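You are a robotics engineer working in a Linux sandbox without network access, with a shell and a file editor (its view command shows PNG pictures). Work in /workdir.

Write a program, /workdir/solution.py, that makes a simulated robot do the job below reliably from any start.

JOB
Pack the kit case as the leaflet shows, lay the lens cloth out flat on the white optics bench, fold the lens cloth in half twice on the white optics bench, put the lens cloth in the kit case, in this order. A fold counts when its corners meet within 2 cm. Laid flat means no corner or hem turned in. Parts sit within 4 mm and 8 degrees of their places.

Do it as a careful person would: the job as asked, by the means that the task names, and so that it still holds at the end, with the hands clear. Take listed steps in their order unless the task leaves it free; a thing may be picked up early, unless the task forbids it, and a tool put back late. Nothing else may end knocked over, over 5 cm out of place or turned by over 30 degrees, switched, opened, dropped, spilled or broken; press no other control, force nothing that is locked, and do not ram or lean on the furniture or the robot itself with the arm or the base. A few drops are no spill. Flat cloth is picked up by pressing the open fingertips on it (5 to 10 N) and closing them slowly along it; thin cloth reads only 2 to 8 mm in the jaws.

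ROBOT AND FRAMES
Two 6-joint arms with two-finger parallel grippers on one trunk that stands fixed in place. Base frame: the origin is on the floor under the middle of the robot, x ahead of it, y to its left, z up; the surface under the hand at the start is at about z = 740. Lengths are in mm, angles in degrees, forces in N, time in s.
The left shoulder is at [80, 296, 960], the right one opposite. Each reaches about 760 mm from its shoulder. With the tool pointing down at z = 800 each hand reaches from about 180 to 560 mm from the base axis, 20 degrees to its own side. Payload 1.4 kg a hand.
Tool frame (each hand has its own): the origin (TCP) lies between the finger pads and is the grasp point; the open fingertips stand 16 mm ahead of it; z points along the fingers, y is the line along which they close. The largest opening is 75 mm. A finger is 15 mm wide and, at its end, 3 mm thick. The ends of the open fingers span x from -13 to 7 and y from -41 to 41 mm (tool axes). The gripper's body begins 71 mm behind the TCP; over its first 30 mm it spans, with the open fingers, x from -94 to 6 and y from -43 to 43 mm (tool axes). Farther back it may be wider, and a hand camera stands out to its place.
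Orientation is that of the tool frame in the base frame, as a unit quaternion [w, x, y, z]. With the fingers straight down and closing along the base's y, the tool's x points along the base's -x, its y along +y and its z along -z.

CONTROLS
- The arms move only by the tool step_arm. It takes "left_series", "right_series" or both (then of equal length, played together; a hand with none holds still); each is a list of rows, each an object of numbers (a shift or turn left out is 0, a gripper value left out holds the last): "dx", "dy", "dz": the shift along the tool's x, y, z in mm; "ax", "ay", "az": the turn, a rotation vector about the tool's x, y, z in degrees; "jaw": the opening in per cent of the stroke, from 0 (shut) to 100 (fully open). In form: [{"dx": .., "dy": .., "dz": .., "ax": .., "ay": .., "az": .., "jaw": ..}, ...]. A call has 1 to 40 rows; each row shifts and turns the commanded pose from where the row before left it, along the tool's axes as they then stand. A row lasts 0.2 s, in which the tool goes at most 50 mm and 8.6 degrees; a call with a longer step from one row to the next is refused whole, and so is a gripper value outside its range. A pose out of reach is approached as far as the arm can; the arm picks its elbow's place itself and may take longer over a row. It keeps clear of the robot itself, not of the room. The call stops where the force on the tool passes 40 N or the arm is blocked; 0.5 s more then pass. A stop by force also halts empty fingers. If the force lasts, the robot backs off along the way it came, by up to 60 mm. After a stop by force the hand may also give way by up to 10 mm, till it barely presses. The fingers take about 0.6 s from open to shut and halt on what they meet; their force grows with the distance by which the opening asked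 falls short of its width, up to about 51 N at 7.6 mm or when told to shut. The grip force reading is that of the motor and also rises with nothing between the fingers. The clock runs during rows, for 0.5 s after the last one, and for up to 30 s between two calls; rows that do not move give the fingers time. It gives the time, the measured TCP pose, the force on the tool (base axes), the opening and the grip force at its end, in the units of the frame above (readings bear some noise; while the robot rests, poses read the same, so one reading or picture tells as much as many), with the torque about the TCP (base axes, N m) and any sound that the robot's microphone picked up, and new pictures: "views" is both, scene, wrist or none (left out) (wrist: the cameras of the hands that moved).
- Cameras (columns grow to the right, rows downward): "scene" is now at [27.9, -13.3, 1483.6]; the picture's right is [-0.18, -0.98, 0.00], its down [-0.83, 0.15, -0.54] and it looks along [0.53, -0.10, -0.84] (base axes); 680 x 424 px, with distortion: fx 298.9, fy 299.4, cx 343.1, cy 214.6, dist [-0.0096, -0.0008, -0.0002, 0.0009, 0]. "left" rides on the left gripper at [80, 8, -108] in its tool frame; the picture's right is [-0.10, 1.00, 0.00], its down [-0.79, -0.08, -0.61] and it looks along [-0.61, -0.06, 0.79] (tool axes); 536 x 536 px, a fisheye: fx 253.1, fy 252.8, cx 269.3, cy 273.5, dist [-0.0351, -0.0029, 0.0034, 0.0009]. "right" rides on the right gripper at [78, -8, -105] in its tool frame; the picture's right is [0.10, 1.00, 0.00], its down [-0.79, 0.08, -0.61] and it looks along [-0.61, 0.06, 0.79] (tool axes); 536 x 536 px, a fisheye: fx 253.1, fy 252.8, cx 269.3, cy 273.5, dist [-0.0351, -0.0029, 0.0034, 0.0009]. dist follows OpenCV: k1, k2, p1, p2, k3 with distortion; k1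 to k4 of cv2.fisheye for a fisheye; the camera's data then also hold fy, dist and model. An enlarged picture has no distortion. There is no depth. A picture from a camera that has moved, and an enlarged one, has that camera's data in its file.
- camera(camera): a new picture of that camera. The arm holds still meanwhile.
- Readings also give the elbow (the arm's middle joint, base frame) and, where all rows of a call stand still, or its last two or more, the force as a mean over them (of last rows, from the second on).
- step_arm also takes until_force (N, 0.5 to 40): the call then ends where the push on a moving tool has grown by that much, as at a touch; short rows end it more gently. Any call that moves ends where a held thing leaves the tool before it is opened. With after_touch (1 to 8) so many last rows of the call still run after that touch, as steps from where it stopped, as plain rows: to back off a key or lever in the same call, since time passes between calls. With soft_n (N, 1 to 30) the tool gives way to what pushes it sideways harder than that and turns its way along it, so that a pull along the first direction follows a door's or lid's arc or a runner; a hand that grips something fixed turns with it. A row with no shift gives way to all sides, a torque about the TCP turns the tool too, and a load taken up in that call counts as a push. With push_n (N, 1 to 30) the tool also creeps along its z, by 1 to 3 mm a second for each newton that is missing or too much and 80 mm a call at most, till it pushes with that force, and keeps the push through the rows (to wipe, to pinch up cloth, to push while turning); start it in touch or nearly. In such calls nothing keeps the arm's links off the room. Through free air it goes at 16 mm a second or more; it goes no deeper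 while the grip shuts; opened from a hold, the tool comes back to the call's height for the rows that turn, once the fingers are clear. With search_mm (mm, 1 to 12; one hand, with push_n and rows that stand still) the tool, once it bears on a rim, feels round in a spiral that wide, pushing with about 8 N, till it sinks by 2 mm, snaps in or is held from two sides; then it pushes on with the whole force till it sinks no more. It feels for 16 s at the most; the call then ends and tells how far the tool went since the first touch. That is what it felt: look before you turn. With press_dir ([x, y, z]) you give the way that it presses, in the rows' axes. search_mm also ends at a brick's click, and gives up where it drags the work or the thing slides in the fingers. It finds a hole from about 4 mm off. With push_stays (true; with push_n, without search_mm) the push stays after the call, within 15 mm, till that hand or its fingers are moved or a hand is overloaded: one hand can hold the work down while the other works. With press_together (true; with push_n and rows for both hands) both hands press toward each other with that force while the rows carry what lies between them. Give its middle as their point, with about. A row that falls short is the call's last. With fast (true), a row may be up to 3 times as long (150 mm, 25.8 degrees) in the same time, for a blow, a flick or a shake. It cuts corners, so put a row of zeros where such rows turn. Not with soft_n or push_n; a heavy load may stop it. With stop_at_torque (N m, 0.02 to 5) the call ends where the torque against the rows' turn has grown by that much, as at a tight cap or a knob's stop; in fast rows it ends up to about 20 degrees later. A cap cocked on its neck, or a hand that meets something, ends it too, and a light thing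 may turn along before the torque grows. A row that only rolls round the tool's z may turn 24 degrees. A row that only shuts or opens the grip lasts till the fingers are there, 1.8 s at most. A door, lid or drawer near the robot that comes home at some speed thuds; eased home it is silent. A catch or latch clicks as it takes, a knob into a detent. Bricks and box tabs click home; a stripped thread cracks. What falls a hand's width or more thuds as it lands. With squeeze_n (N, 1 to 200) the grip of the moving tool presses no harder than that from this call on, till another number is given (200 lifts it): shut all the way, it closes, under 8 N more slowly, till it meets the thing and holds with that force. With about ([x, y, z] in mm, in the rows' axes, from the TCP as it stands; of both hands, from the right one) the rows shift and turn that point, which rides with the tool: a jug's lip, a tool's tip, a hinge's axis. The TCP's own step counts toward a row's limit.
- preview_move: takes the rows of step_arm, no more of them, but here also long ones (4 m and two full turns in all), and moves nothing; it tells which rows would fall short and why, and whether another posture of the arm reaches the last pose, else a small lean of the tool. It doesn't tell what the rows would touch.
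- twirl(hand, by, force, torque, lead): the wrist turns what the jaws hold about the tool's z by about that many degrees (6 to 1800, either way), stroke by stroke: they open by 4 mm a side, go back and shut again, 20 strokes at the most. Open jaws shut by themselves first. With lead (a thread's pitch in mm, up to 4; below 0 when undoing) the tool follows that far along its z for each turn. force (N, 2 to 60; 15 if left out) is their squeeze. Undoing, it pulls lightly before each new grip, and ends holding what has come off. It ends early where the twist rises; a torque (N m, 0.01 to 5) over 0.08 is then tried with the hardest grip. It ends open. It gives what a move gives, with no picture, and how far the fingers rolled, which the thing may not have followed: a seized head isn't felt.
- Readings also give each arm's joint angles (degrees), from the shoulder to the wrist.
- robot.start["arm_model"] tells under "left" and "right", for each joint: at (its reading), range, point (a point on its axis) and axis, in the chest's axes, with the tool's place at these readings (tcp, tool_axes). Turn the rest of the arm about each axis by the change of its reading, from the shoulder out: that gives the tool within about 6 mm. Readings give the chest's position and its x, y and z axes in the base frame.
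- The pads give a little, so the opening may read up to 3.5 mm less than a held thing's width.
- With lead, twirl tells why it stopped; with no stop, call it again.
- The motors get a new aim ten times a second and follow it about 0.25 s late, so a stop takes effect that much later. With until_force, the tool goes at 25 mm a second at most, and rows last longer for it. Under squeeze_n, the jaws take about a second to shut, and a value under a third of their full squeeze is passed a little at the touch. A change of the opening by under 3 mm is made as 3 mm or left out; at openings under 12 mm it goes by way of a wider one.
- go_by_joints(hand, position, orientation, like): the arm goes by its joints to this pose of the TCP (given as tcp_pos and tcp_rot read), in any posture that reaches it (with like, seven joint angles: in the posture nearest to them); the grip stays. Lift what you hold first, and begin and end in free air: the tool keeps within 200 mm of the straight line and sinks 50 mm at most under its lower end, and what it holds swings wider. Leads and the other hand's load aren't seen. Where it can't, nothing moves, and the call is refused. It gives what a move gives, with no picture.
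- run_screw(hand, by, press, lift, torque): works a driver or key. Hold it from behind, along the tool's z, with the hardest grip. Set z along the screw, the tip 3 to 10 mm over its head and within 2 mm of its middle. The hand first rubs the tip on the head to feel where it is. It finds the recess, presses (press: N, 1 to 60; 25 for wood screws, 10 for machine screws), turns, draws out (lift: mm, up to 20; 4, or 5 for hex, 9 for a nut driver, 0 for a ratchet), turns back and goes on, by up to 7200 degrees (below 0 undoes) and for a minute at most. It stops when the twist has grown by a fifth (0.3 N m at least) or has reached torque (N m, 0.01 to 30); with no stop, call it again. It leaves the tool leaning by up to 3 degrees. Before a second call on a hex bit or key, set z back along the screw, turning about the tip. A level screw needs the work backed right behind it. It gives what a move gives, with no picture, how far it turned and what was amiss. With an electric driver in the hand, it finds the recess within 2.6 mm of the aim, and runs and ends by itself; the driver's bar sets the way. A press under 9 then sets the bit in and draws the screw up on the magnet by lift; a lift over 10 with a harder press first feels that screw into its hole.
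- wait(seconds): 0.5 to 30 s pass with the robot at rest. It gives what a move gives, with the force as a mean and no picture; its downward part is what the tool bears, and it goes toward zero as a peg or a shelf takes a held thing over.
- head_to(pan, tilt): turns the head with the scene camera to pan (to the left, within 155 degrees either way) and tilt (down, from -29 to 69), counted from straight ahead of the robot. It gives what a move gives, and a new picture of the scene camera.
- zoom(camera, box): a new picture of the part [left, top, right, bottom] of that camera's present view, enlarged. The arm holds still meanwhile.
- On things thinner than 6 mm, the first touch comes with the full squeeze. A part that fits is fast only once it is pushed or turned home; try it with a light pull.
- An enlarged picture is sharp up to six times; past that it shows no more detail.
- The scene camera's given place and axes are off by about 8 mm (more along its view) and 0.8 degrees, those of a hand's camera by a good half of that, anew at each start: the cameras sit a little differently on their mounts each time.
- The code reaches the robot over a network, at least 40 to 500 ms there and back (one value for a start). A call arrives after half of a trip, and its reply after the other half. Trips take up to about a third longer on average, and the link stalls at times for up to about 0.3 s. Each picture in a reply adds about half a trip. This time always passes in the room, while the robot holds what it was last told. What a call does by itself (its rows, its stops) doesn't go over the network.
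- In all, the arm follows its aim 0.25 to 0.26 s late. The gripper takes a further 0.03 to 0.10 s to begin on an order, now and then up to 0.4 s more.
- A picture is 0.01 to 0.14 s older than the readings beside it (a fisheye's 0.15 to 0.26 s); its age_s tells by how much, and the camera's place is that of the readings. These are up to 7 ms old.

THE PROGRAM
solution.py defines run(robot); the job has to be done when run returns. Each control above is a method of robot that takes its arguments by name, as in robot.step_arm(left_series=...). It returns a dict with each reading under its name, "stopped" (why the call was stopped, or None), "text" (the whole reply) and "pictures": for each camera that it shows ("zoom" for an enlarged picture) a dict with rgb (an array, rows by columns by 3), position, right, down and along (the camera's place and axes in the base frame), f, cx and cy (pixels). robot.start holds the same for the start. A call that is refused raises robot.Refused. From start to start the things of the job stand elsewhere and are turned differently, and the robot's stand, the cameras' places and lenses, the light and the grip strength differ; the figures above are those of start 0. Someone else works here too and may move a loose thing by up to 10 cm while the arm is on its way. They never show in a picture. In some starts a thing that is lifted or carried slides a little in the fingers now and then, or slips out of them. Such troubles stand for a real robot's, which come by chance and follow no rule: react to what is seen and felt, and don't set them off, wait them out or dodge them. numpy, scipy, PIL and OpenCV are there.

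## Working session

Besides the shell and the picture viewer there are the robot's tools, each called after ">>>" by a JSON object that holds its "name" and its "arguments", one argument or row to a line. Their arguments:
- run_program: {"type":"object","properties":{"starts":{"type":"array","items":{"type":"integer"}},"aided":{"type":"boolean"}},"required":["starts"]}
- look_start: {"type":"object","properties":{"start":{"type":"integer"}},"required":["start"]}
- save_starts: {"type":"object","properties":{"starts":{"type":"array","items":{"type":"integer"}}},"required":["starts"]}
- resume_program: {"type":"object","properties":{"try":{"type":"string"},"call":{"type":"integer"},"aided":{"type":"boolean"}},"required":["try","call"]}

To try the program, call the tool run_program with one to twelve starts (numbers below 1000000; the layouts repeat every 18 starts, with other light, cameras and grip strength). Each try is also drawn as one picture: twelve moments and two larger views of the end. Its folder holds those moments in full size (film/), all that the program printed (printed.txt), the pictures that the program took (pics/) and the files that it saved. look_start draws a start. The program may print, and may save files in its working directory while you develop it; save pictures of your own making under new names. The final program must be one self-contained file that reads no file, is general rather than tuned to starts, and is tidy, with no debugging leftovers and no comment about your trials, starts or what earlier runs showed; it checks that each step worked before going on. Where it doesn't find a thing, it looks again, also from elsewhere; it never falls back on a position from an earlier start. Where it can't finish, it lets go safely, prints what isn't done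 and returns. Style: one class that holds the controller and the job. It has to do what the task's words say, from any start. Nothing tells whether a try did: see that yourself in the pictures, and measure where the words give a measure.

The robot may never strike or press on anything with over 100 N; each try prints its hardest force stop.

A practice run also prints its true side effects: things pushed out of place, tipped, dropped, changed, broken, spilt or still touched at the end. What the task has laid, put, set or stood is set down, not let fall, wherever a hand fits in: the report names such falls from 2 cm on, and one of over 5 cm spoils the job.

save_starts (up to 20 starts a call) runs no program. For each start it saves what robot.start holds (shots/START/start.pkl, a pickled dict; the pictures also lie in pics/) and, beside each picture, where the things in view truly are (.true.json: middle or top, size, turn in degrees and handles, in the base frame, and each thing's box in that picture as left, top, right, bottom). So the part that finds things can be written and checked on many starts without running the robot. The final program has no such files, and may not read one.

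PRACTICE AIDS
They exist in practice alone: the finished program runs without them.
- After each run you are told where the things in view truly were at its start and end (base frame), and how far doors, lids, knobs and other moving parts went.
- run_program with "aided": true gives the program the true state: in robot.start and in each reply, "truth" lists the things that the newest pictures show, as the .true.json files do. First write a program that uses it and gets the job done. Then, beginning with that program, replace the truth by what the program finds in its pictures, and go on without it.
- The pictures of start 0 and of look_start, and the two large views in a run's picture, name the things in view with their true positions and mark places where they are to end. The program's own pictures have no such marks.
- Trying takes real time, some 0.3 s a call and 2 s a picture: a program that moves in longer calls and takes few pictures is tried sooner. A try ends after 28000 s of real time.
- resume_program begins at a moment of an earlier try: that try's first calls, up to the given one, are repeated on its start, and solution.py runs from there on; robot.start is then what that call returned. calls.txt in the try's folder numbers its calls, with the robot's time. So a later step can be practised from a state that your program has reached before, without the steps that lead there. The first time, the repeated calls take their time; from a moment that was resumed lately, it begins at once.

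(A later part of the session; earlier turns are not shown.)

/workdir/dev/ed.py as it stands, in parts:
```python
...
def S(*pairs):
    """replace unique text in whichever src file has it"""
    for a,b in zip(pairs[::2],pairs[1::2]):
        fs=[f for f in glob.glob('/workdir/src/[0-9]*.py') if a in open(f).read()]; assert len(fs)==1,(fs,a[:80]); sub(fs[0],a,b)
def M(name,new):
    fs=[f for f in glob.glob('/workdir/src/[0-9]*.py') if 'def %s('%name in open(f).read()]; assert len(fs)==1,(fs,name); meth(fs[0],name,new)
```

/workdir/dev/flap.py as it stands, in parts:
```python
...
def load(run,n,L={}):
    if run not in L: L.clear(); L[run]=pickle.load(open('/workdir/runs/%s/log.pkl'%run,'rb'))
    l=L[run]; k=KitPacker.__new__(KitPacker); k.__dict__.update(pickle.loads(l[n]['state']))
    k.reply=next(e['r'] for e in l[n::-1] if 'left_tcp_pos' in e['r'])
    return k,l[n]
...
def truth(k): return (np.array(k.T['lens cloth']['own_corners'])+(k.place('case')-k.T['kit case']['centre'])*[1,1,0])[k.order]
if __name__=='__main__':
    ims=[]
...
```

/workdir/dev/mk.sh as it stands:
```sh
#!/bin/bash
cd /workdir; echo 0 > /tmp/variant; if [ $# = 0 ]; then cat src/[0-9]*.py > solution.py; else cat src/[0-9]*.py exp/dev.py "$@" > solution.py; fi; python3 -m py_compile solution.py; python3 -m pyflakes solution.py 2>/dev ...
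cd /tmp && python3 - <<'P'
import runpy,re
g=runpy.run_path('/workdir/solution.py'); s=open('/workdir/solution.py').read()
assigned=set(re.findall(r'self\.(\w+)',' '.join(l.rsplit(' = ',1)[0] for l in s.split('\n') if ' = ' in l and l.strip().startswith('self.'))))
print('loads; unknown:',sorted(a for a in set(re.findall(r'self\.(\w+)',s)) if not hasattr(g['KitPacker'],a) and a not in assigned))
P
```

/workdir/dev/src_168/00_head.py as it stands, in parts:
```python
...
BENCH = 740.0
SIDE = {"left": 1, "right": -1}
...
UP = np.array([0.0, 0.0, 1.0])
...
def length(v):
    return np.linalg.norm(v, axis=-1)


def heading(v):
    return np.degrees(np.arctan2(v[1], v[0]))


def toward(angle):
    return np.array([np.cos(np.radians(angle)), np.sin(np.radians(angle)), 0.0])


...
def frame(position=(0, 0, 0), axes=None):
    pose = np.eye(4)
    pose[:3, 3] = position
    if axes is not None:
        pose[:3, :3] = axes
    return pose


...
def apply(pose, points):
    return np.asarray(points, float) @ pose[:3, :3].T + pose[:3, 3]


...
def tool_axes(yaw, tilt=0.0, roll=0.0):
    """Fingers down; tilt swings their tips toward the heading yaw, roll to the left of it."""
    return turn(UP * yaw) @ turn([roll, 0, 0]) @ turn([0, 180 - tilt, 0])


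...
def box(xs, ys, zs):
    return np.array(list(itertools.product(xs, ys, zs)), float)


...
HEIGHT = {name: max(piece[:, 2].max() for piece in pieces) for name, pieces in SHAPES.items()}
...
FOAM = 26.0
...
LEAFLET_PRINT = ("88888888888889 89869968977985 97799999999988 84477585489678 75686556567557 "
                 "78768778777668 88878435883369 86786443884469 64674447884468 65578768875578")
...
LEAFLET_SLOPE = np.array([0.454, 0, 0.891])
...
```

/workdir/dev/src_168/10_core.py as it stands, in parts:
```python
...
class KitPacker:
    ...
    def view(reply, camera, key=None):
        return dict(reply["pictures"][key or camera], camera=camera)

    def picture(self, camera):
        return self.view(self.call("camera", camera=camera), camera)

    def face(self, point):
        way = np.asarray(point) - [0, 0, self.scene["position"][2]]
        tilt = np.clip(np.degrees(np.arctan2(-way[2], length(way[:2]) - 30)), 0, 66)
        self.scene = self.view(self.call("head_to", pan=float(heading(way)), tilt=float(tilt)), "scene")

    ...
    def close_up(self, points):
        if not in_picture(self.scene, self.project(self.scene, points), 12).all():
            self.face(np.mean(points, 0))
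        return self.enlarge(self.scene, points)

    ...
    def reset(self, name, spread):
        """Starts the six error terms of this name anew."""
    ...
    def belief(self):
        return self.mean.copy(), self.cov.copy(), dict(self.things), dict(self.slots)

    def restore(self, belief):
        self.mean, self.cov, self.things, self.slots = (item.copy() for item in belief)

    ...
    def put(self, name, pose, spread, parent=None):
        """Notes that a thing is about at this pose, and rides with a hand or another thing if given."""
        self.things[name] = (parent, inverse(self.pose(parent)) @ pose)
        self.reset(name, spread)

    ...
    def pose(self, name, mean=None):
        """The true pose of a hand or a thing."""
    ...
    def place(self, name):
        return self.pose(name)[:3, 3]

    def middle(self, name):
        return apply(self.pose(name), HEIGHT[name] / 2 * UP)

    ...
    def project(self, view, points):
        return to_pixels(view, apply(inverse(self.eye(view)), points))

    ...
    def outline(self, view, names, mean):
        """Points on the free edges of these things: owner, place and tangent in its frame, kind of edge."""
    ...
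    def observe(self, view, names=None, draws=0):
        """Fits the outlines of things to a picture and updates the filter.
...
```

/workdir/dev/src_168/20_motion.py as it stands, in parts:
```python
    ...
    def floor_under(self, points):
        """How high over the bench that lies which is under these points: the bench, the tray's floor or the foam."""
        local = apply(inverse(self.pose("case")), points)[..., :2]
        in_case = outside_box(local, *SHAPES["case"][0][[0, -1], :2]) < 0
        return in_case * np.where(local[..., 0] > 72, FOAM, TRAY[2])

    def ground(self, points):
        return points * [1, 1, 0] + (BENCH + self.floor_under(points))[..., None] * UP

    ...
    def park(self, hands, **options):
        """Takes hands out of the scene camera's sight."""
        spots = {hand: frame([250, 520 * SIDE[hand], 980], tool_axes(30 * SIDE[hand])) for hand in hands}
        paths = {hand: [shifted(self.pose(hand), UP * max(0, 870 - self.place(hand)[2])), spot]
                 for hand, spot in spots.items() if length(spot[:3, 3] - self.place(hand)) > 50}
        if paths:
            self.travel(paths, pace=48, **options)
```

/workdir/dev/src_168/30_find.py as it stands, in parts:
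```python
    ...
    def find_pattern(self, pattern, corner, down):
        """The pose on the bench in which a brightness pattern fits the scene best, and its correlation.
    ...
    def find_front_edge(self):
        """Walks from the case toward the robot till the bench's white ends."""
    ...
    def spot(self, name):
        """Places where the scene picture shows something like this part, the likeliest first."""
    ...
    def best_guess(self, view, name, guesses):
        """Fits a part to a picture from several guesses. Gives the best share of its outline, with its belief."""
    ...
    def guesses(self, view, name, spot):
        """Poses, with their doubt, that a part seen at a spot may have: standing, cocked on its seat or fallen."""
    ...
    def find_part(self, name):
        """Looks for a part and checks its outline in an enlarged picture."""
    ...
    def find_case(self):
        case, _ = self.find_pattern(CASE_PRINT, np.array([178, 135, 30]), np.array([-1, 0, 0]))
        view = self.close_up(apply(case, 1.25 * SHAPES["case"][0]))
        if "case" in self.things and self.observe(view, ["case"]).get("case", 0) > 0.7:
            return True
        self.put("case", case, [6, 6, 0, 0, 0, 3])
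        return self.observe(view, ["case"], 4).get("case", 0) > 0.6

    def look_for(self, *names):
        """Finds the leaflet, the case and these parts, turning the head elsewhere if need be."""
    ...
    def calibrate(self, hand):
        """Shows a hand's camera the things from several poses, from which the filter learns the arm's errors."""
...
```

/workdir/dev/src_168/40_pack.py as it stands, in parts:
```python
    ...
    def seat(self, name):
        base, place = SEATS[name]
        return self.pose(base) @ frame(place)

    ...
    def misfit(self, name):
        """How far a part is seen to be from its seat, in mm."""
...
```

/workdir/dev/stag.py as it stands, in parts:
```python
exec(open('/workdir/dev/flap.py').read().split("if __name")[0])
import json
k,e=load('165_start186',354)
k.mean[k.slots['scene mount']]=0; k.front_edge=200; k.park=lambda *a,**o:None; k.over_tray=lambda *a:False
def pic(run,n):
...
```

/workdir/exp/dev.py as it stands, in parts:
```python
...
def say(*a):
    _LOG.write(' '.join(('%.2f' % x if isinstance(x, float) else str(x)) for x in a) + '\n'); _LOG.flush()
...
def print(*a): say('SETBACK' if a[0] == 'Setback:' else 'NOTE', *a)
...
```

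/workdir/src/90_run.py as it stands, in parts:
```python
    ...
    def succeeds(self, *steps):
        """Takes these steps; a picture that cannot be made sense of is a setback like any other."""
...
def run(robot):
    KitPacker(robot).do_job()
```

View /workdir/dev/m.png

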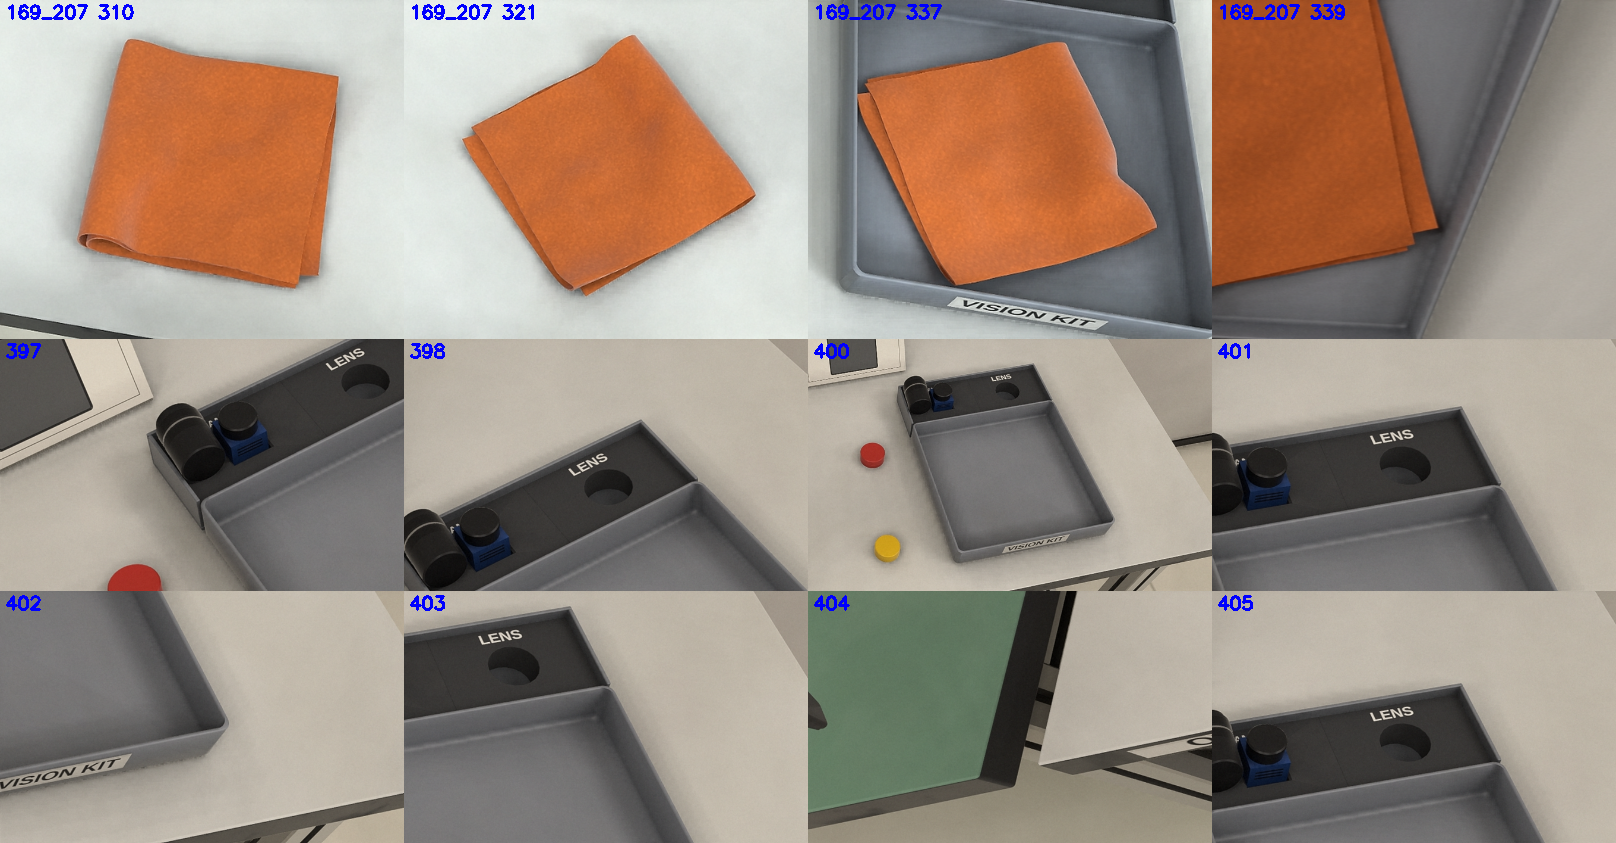

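```bash
cd /workdir; grep -n "^FOAM\|^TRAY\|^SEATS\|^DEPTH\|^SHAPES" -A3 src/00_head.py | cut -c1-150 | head -30; cat > dev/f210.py <<'P'
exec(open('/workdir/dev/flap.py').read().split("if __name")[0])
import json
np.set_printoptions(precision=1)
def pic(run,n,kind='zoom'):
    f='/workdir/runs/%s/pics/%03d_%s'%(run.replace('_','_start'),n,kind); v=json.load(open(f+'.json')); v['rgb']=cv2.imread(f+'.png')[...,::-1].copy(); v['camera']='scene'; return v
def setup(n):
    k,e=load('165_start186',354); k.reset('scene mount',[6,6,10,.6,.6,.6]); k.things={}; k.handled={'camera','lens'}
    k.scene=pic('169_210',n,'scene'); k.leaflet=k.find_pattern(LEAFLET_PRINT, 298 * LEAFLET_SLOPE + [0, 210, 0], -LEAFLET_SLOPE)[0]
    z=pic('169_210',n+1); k.close_up=lambda p:z; k.find_case(); k.put('camera',k.seat('camera'),[1,1,1,1,1,1],'case'); print(k.observe(z))
    return k
if __name__=='__main__':
    ns=[int(f[-13:-10]) for f in sorted(glob.glob('/workdir/runs/169_start210/pics/*_scene.png'))]; ns=[n for n in ns if n>=73][:4]; ims=[]
    for n in ns:
        k=setup(n); T=np.array([614,-265,783])+(k.place('case')-[498,-355,0])*[1,1,0]; S=k.spot('lens')[:4]; print(n,'true',T,S)
        for i,s in enumerate(S):
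            if length(s-T)>50: continue
            v=pic('169_210',n+2+i); R=[]
            for g in list(k.guesses(v,'lens',s))+[(frame(T-25*toward(-4),tool_axes(-4,90)),[0,2,2,3,0,0])]:
                k.put('lens',*g); b=k.belief(); sh=k.observe(v,['lens'],3).get('lens',0); R.append((round(sh,2),(k.middle('lens')-T).round().astype(int).tolist(),int(heading(k.pose('lens')[:3,2])))); last=k.belief(); k.restore(b)
            print('  ',sorted(R[:-1])[::-1][:4],'truth-start',R[-1]); k.restore(last)
            o,P,_,kind=k.outline(v,['lens'],k.mean); im=np.clip((v['rgb'][...,::-1]/255.)**.6*255,0,255).astype(np.uint8).copy()
            for p,kk in zip(k.project(v,apply(k.pose('lens'),P)),kind): cv2.circle(im,tuple(int(x) for x in p),2,{'dark':(0,255,0),'black':(0,0,255),'ridge':(255,255,0)}.get(kk,(255,0,0)),-1)
            ims.append(im); k.things.pop('lens')
    while len(ims)%2: ims.append(ims[0]*0)
    cv2.imwrite('/workdir/dev/m.png',np.vstack([np.hstack(ims[i:i+2]) for i in range(0,min(len(ims),4),2)]))
P
python3 dev/f210.py
```

```text
139:SHAPES = {
140-    "case": [box((-148, 148), (-110, 110), (0, 34))],
141-    "camera": [box((-14.4, 14.4), (-14.4, 14.4), (0, 37.9)), np.r_[ring(13.7, 38), ring(13.7, 50)]],
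142-    "lens": [np.r_[ring(16.6, 0), ring(17.05, 30), ring(17.05, 44), ring(14.2, 50)]],
--
153:SEATS = {"camera": ("case", (108, 53.5, 4)), "lens": ("case", (108, -53.5, 4)),
154-         "dust cap": ("camera", (0, 0, 46)), "lens cap": ("lens", (0, 0, 44))}
155:DEPTH = {"camera": 24, "lens": 24, "dust cap": 4, "lens cap": 6}
156:TRAY = (-38, 0, 4)
157:FOAM = 26.0
158-CLOTH = 290.0
159-CURL = 6.5  # How far a corner that lies flat may fall short of its sides' meeting point.
160-SLANT = -12.5  # The shear of the flat cloth with which its corners meet best.
{'case': 0.9193548387096774, 'camera': 0.5}
73 true [ 627.9 -264.8  783. ] [array([ 601., -396.,  796.]), array([ 379., -450.,  774.]), array([ 556., -450.,  774.]), array([328., 558., 770.])]
{'case': 0.9193548387096774, 'camera': 0.5333333333333333}
81 true [ 625.7 -270.5  783. ] [array([ 553., -456.,  774.]), array([ 598., -402.,  796.]), array([ 379., -456.,  774.]), array([ 595., -267.,  796.])]Traceback (most recent call last):
  File "/workdir/dev/f210.py", line 17, in <module>
    v=pic('169_210',n+2+i); R=[]
  File "/workdir/dev/f210.py", line 5, in pic
    f='/workdir/runs/%s/pics/%03d_%s'%(run.replace('_','_start'),n,kind); v=json.load(open(f+'.json')); v['rgb']=cv2.imread(f+'.png')[...,::-1].copy(); v['camera']='scene'; return v
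                                                                                      ~~~~^^^^^^^^^^^
FileNotFoundError: [Errno 2] No such file or directory: '/workdir/runs/169_start210/pics/086_zoom.json'
```

View /workdir/dev/m.png

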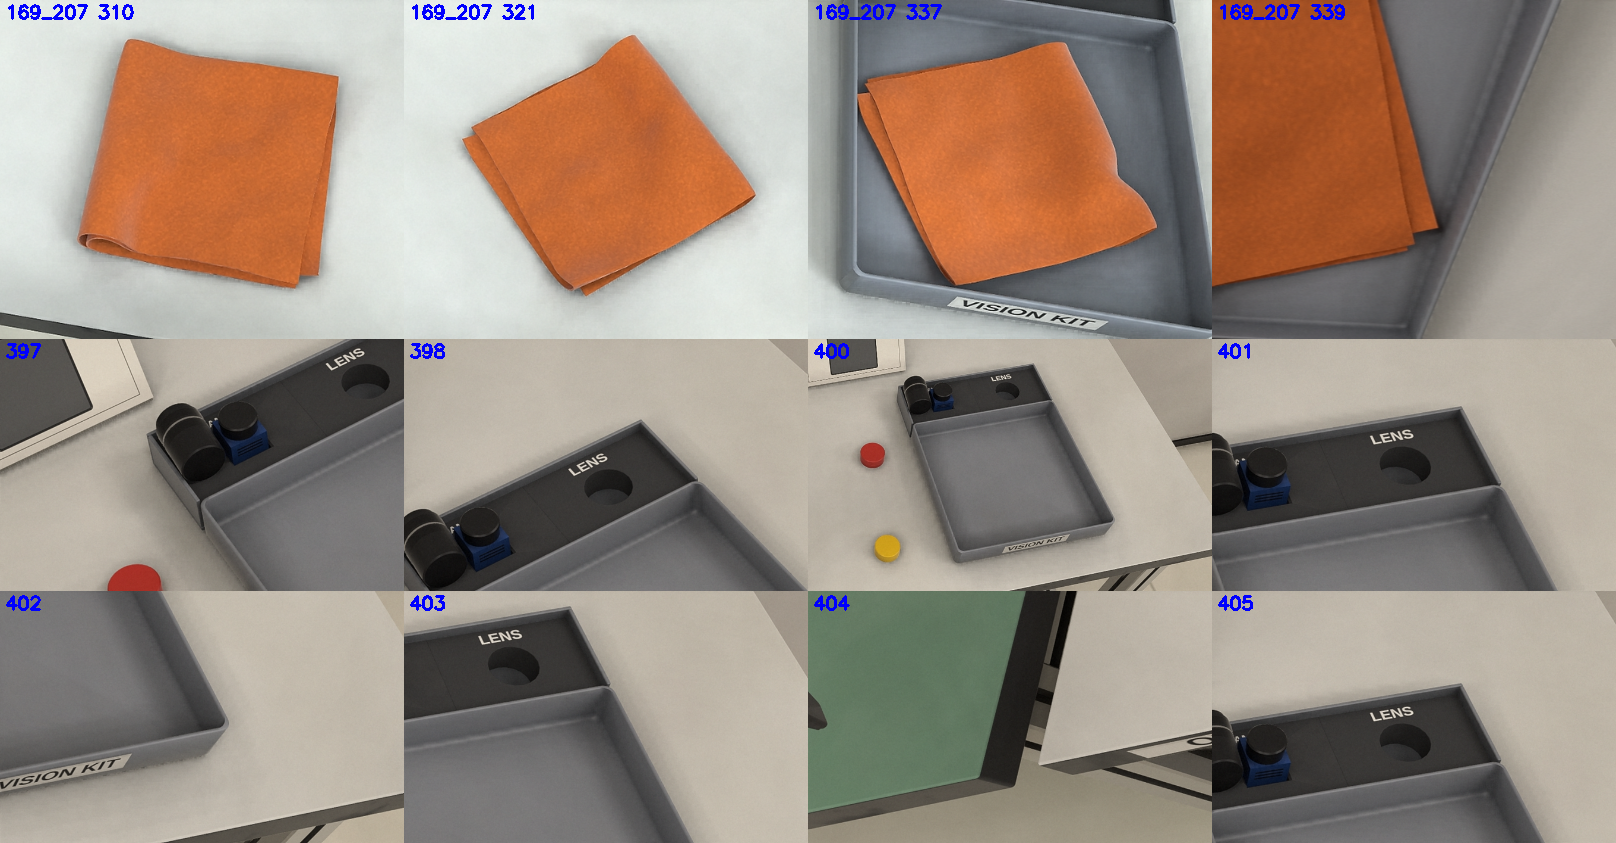

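```bash
cd /workdir; grep -n head_to runs/169_start210/calls.txt | sed -n 1,8p; cat > exp/e63.py <<'E'
def main(k):
    k.handled={'camera'}; k.look_for('camera','dust cap','lens cap')
    for hand in SIDE:
        k.park(set(SIDE)-{hand}); k.calibrate(hand)
    k.look_for(); k.front_edge=k.find_front_edge(); say('NOTE camera',k.things['camera'][0],k.misfit('camera')); k.handled.add('lens'); k.at_work='lens'
    k.park(SIDE); say('NOTE ready',len(k.log)-1)
    k.succeeds(functools.partial(k.look_for,'lens'))
E
dev/mk.sh exp/e63.py
```

```text
2:2 4.2 s head_to
22:22 53.5 s head_to
29:29 68.3 s head_to
56:56 127.8 s head_to
63:63 148.2 s head_to
70:70 168.4 s head_to
71:71 170.7 s head_to
78:78 191.3 s head_to
loads; unknown: []
```

>>> {"name": "resume_program", "arguments": {
  "try": "169_start210",
  "call": 56,
  "aided": true
}}

```text
start 210: the program ran to its end; ended at 192 s after 17 calls; force stops 0; side effects: none; picture: runs/170_start210/film.png
truly, at the start (base frame, mm): vision camera middle [489.0, -26.0, 765.0], turned -128.0 degrees; camera lens middle [555.0, -95.0, 765.0], turned 78.0 degrees; dust cap middle [390.0, -163.0, 748.0], turned 20.0 degrees; lens cap middle [545.0, -181.0, 748.0], turned -34.0 degrees; lens cloth middle [534.0, 214.0, 762.0], its own corners [[513.0, 278.0, 741.0], [562.0, 211.0, 741.0], [588.0, 81.0, 741.0], [501.0, 222.0, 774.0]], 21% lying open; white optics bench top [605.0, -30.0, 740.0], turned -90.0 degrees; kit case top [460.0, -355.0, 744.0], turned -90.0 degrees; kit case middle [498.0, -355.0, 757.0], turned -90.0 degrees
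truly, at the end (base frame, mm): vision camera middle [607.0, -301.0, 769.0], turned 179.0 degrees; camera lens middle [614.0, -265.0, 783.0], turned 86.0 degrees; dust cap middle [390.0, -163.0, 748.0], turned 20.0 degrees; lens cap middle [545.0, -181.0, 748.0], turned -34.0 degrees; lens cloth middle [534.0, 214.0, 762.0], its own corners [[513.0, 278.0, 741.0], [562.0, 211.0, 741.0], [588.0, 81.0, 741.0], [501.0, 222.0, 774.0]], 21% lying open; white optics bench top [605.0, -30.0, 740.0], turned -90.0 degrees; kit case top [460.0, -355.0, 744.0], turned -90.0 degrees; kit case middle [498.0, -355.0, 757.0], turned -90.0 degrees
```

```bash
cd /workdir; grep -v "obs\|zoom" runs/170_start210/out.txt | grep -v "^[0-9]* t" | cut -c1-130
```

```text
1 head_to {'pan': 0.0, 'tilt': 58.75763799903565}
GUESS 3 camera 0.67 [14.2, 0.4, 0.4] axis [ 0. -0.  1.] case 7s
GUESS 4 camera 0.33 [6.8, -103.9, 11.5] axis [-0.5  0.9  0. ] None 6s
GUESS 5 camera 0.31 [-220.5, -158.8, -10.5] axis [1. 0. 0.] None 4s
GUESS 6 camera 0.26 [3.7, 34.1, 11.5] axis [1. 0. 0.] None 6s
GUESS 7 camera 0.67 [13.9, 0.5, 0.4] axis [0. 0. 1.] case 7s
GUESS 8 dust cap 0.89 [13.3, -1.4, 0.0] axis [0. 0. 1.] None 0s
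GUESS 9 lens cap 1.00 [12.1, 0.3, 0.0] axis [0. 0. 1.] None 0s
10 head_to {'pan': -27.512002623851455, 'tilt': 55.42780766747235}
GUESS 12 camera 0.71 [2.4, 2.6, 0.3] axis [ 0. -0.  1.] case 6s
Traceback (most recent call last):
  File "solution.py", line 1987, in run
    try: main(k)
         ~~~~^^^
  File "solution.py", line 2130, in main
    k.park(set(SIDE)-{hand}); k.calibrate(hand)
                              ~~~~~~~~~~~^^^^^^
  File "solution.py", line 987, in calibrate
    raise Setback("the %s hand's camera did not recognise the things" % hand)
<run_path>.Setback: the left hand's camera did not recognise the things

NOTE EXC
```

```bash
cd /workdir; cat > exp/e63.py <<'E'
def main(k):
    k.look_for('dust cap','lens cap'); k.face([480,-250,BENCH]); k.find_case(); k.observe(k.close_up(k.place('lens cap')+box((-180,80),(-150,50),(0,))))
    k.calibrate('right'); k.put('camera',k.seat('camera'),[1,1,1,1,1,1],'case'); k.handled={'camera','lens'}
    k.look_for(); k.front_edge=k.find_front_edge(); say('NOTE camera',k.misfit('camera')); k.at_work='lens'
    k.park(SIDE); say('NOTE ready',len(k.log)-1)
    k.succeeds(functools.partial(k.look_for,'lens'))
E
dev/mk.sh exp/e63.py
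```

```text
loads; unknown: []
```

>>> {"name": "resume_program", "arguments": {
  "try": "169_start210",
  "call": 56,
  "aided": true
}}

```text
start 210: the program ran to its end; ended at 253 s after 48 calls; force stops 0; side effects: none; picture: runs/171_start210/film.png
truly, at the start (base frame, mm): vision camera middle [489.0, -26.0, 765.0], turned -128.0 degrees; camera lens middle [555.0, -95.0, 765.0], turned 78.0 degrees; dust cap middle [390.0, -163.0, 748.0], turned 20.0 degrees; lens cap middle [545.0, -181.0, 748.0], turned -34.0 degrees; lens cloth middle [534.0, 214.0, 762.0], its own corners [[513.0, 278.0, 741.0], [562.0, 211.0, 741.0], [588.0, 81.0, 741.0], [501.0, 222.0, 774.0]], 21% lying open; white optics bench top [605.0, -30.0, 740.0], turned -90.0 degrees; kit case top [460.0, -355.0, 744.0], turned -90.0 degrees; kit case middle [498.0, -355.0, 757.0], turned -90.0 degrees
truly, at the end (base frame, mm): vision camera middle [607.0, -301.0, 769.0], turned 179.0 degrees; camera lens middle [614.0, -265.0, 783.0], turned 86.0 degrees; dust cap middle [390.0, -163.0, 748.0], turned 20.0 degrees; lens cap middle [545.0, -181.0, 748.0], turned -34.0 degrees; lens cloth middle [534.0, 214.0, 762.0], its own corners [[513.0, 278.0, 741.0], [562.0, 211.0, 741.0], [588.0, 81.0, 741.0], [501.0, 222.0, 774.0]], 21% lying open; white optics bench top [605.0, -30.0, 740.0], turned -90.0 degrees; kit case top [460.0, -355.0, 744.0], turned -90.0 degrees; kit case middle [498.0, -355.0, 757.0], turned -90.0 degrees
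```

```bash
cd /workdir; grep -v "obs\|zoom" runs/171_start210/out.txt | grep -v "^[0-9]* t" | cut -c1-130
```

```text
1 head_to {'pan': 0.0, 'tilt': 58.75763799903565}
GUESS 3 dust cap 0.89 [13.3, -1.4, 0.0] axis [0. 0. 1.] None 0s
GUESS 4 lens cap 0.98 [12.2, 0.3, 0.0] axis [0. 0. 1.] None 0s
5 head_to {'pan': -27.512002623851455, 'tilt': 55.42780766747235}
14 head_to {'pan': 0.0, 'tilt': 58.91448166406975}
NOTE camera 1.65
NOTE ready 19
20 head_to {'pan': 0.0, 'tilt': 58.75763799903565}
GUESS 22 lens 0.20 [-2.5, -128.8, -14.5] axis [0.1 0.3 0.9] case 6s
GUESS 23 lens 0.32 [-240.7, -190.2, -22.0] axis [1. 0. 0.] None 3s
GUESS 24 lens 0.23 [-289.6, 839.2, -26.0] axis [-1.  0.  0.] None 4s
GUESS 25 lens 0.28 [-60.5, -190.2, -22.0] axis [1. 0. 0.] None 4s
GUESS 26 lens 0.18 [-2.5, -128.8, -14.5] axis [0.1 0.3 0.9] case 6s
27 head_to {'pan': -27.512002623851455, 'tilt': 55.4350241685851}
GUESS 29 lens 0.20 [-2.4, -128.6, -14.5] axis [0.1 0.3 0.9] case 5s
GUESS 30 lens 0.29 [-60.5, -186.5, -22.0] axis [-1.  0.  0.] None 3s
GUESS 31 lens 0.29 [-237.6, -192.6, -22.0] axis [1. 0. 0.] None 3s
GUESS 32 lens 0.51 [3.1, 5.3, 0.0] axis [ 1.  -0.1  0. ] None 3s
GUESS 33 lens 0.22 [-2.4, -128.6, -14.5] axis [0.1 0.3 0.9] case 4s
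34 head_to {'pan': 27.512002623851455, 'tilt': 55.60027816750145}
35 head_to {'pan': -34.64792850214822, 'tilt': 51.152663161884796}
GUESS 37 lens 0.24 [-3.1, -130.2, -14.5] axis [0.1 0.3 0.9] case 5s
GUESS 38 lens 0.31 [-240.7, -192.3, -22.0] axis [-1.  0.  0.] None 4s
GUESS 39 lens 0.31 [-60.5, -189.3, -22.0] axis [-1.  0.  0.] None 3s
GUESS 40 lens 0.54 [-18.0, 3.8, 0.0] axis [-1. -0.  0.] None 3s
GUESS 41 lens 0.16 [2.5, -146.9, 0.0] axis [-0.9  0.5  0. ] None 4s
42 head_to {'pan': -11.768288932020644, 'tilt': 58.538996044218244}
GUESS 44 lens 0.22 [-3.4, -130.6, -14.5] axis [0.1 0.3 0.9] case 5s
GUESS 45 lens 0.27 [-60.5, -193.0, -22.0] axis [1. 0. 0.] None 4s
GUESS 46 lens 0.31 [-240.7, -193.0, -22.0] axis [1. 0. 0.] None 3s
GUESS 47 lens 0.22 [-286.6, 836.4, -26.0] axis [1. 0. 0.] None 3s
GUESS 48 lens 0.20 [-3.4, -130.6, -14.5] axis [0.1 0.3 0.9] case 5s
SETBACK Setback: not found: lens
```

```bash
cd /workdir; grep -n "def coloured" -A16 src/00_head.py; cat > dev/f210.py <<'P'
exec(open('/workdir/dev/flap.py').read().split("if __name")[0])
np.set_printoptions(precision=1)
run='171_start210'; ims=[]
for ns,n in ((27,32),(35,40)):
    k,e=load(run,ns); sc=k.view(e['r'],'scene'); k,e=load(run,n-1); k.scene=sc; k.things.pop('lens',None); v=k.view(load(run,n)[1]['r'],'scene','zoom')
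    T=np.array([614,-265,783])+(k.place('case')-[498,-355,0])*[1,1,0]; S=k.spot('lens')[:6]; print(n,'true',T,S)
    s=min(S,key=lambda s:length(s-T)); R=[]
    for g in list(k.guesses(v,'lens',s))+[(frame(T-25*toward(-4),tool_axes(-4,90)),[0,2,2,3,0,0])]:
        k.put('lens',*g); b=k.belief(); sh=k.observe(v,['lens'],3).get('lens',0); R.append((round(sh,2),(k.middle('lens')-T).round().astype(int).tolist(),int(heading(k.pose('lens')[:3,2])))); last=k.belief(); k.restore(b)
    print('  ',sorted(R[:-1])[::-1][:4],'truth-start',R[-1]); k.restore(last)
    o,P,_,kind=k.outline(v,['lens'],k.mean); im=np.clip((v['rgb'][...,::-1]/255.)**.6*255,0,255).astype(np.uint8).copy()
    for p,kk in zip(k.project(v,apply(k.pose('lens'),P)),kind): cv2.circle(im,tuple(int(x) for x in p),2,{'dark':(0,255,0),'black':(0,0,255),'ridge':(255,255,0)}.get(kk,(255,0,0)),-1)
    cv2.circle(im,tuple(int(x) for x in k.project(v,s)),5,(0,255,255),-1); ims.append(im)
    c=k.project(sc,T).astype(int); ims.append(cv2.resize(np.clip((sc['rgb'][c[1]-21:c[1]+32,c[0]-25:c[0]+60,::-1]/255.)**.6*255,0,255).astype(np.uint8),(680,424),interpolation=cv2.INTER_NEAREST))
cv2.imwrite('/workdir/dev/m.png',np.vstack([np.hstack([cv2.resize(x,(680,424)) for x in ims[i:i+2]]) for i in (0,2)]))
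P
python3 dev/f210.py
```

```text
279:def coloured(view, name):
280-    """Which pixels have the colour of this thing."""
281-    if "hsv" not in view:
282-        view["hsv"] = cv2.split(cv2.cvtColor(blur(view["rgb"] / 255.0, 0.6), cv2.COLOR_RGB2HSV))
283-    hue, saturation, value = view["hsv"]
284-    if name in HUES:
285-        return (np.abs(wrap(hue - HUES[name][0])) < HUES[name][1]) & (saturation > 0.42) & (value > 0.1)
286-    white = np.percentile(value[::4, ::4], 85)
287-    return value < 0.36 * white if name == "lens" else (value > 0.6 * white) & (saturation < 0.27)
288-
289-
290-def grid(xs, ys, z=BENCH):
291-    return np.stack(np.meshgrid(xs, ys, [z], indexing="ij"), -1)[:, :, 0].astype(float)
292-
293-
294-def silhouette(corners):
295-    """The corners of a convex piece that lie on its outline as seen from the origin, in order."""
32 true [ 615.8 -261.7  783. ] [array([ 589., -393.,  796.]), array([ 544., -444.,  774.]), array([ 370., -450.,  774.]), array([ 625., -258.,  796.]), array([ 586., -258.,  796.]), array([ 655., -267.,  770.])]
   [(0.51, [1, 2, 0], -6), (0.48, [2, 2, 0], -1), (0.46, [-1, 2, 0], 179), (0.43, [21, -1, 0], -149)] truth-start (0.55, [1, 0, 0], -5)
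40 true [ 615.2 -263.   783. ] [array([ 586., -396.,  796.]), array([ 367., -450.,  774.]), array([ 544., -447.,  774.]), array([ 583., -258.,  796.]), array([ 625., -261.,  796.]), array([ 655., -270.,  770.])]
   [(0.52, [1, 1, 0], -6), (0.51, [2, 2, 0], -1), (0.46, [-1, 2, 0], 179), (0.43, [21, -2, 0], -149)] truth-start (0.54, [1, 0, 0], -5)
```

View /workdir/dev/m.png

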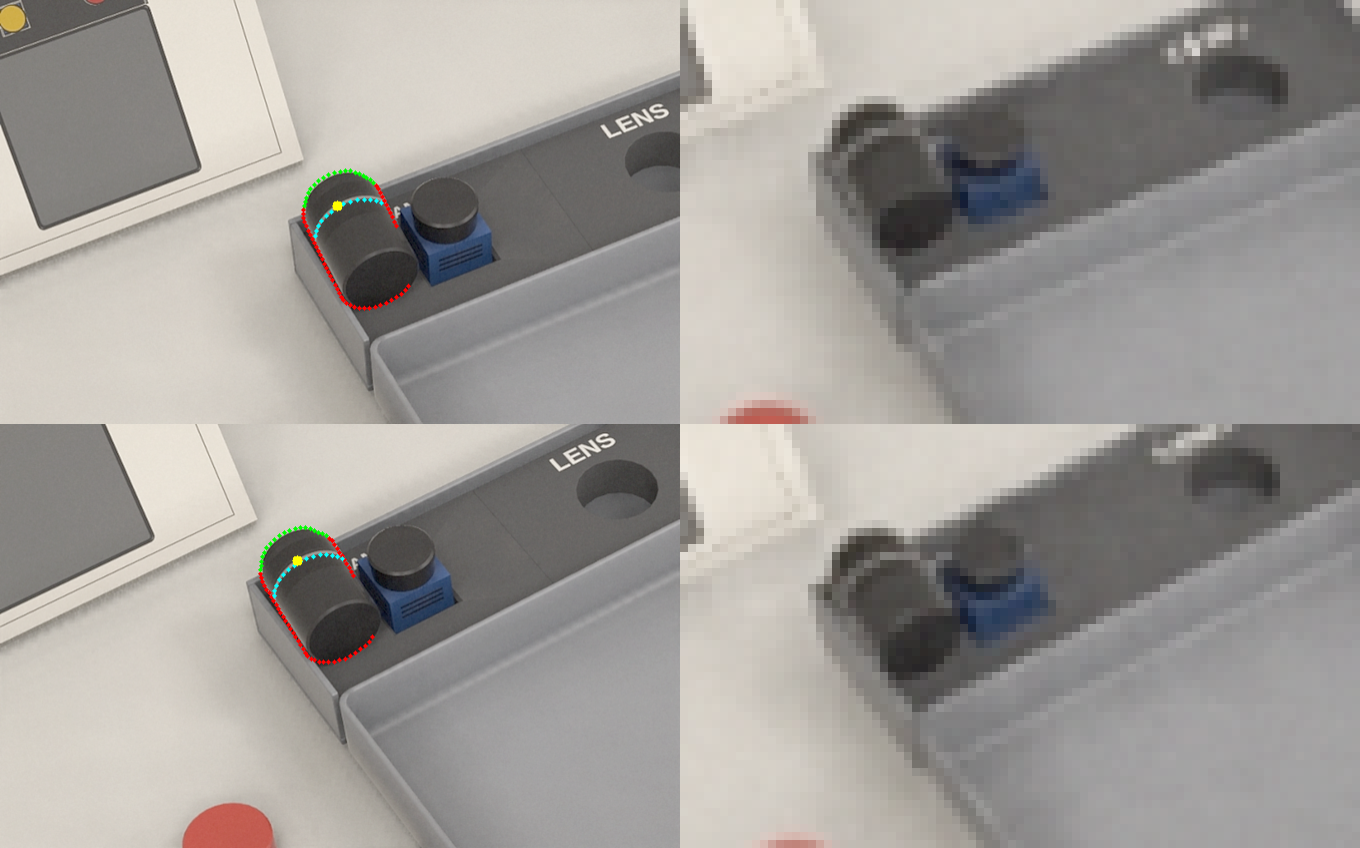

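```bash
cd /workdir; grep -n "def girth" -A5 src/00_head.py; grep -n "def tool_axes" -A5 src/00_head.py; cp -r src dev/src_169; python3 - <<'P'
exec(open('dev/ed.py').read())
M('find_part','''    def find_part(self, name):
        """Looks for a part and checks its outline in an enlarged picture.

        Each look in vain adds a place to try, and lets a fainter outline on the dark foam pass.
        """
        seat = [apply(self.seat(name), HEIGHT[name] * UP)] if name in self.handled else []
        for spot in self.spot(name)[:min(4 + self.vain_looks, 8)] + seat:
            view = self.close_up(self.ground(spot) + box((-50, 50), (-50, 50), (0, 50)))
            share, belief = self.best_guess(view, name, self.guesses(view, name, spot))
            if share > (max(0.7 - 0.06 * self.vain_looks, 0.46) if self.floor_under(spot) == FOAM else 0.76):
                self.restore(belief)
                self.vain_looks = 0
                return True
        self.things.pop(name, None)
        self.vain_looks += 1
        return False
''')
S('self.traces, self.steps = {}, []','self.traces, self.steps, self.vain_looks = {}, [], 0')
P
sed -n 1,400p runs/169_start208/calls.txt | grep -i -B2 -A2 "stop\|force" | head -30
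```

```text
185:def girth(name, in_hand):
186-    """How far a part holds the fingers apart, if it is at this pose in the tool frame."""
187-    return HEIGHT[name] if abs(in_hand[1, 2]) > 0.7 else WIDTH[name]
188-
189-
190-def joints(hand, pose):
108:def tool_axes(yaw, tilt=0.0, roll=0.0):
109-    """Fingers down; tilt swings their tips toward the heading yaw, roll to the left of it."""
110-    return turn(UP * yaw) @ turn([roll, 0, 0]) @ turn([0, 180 - tilt, 0])
111-
112-
113-def lying(pose):
```

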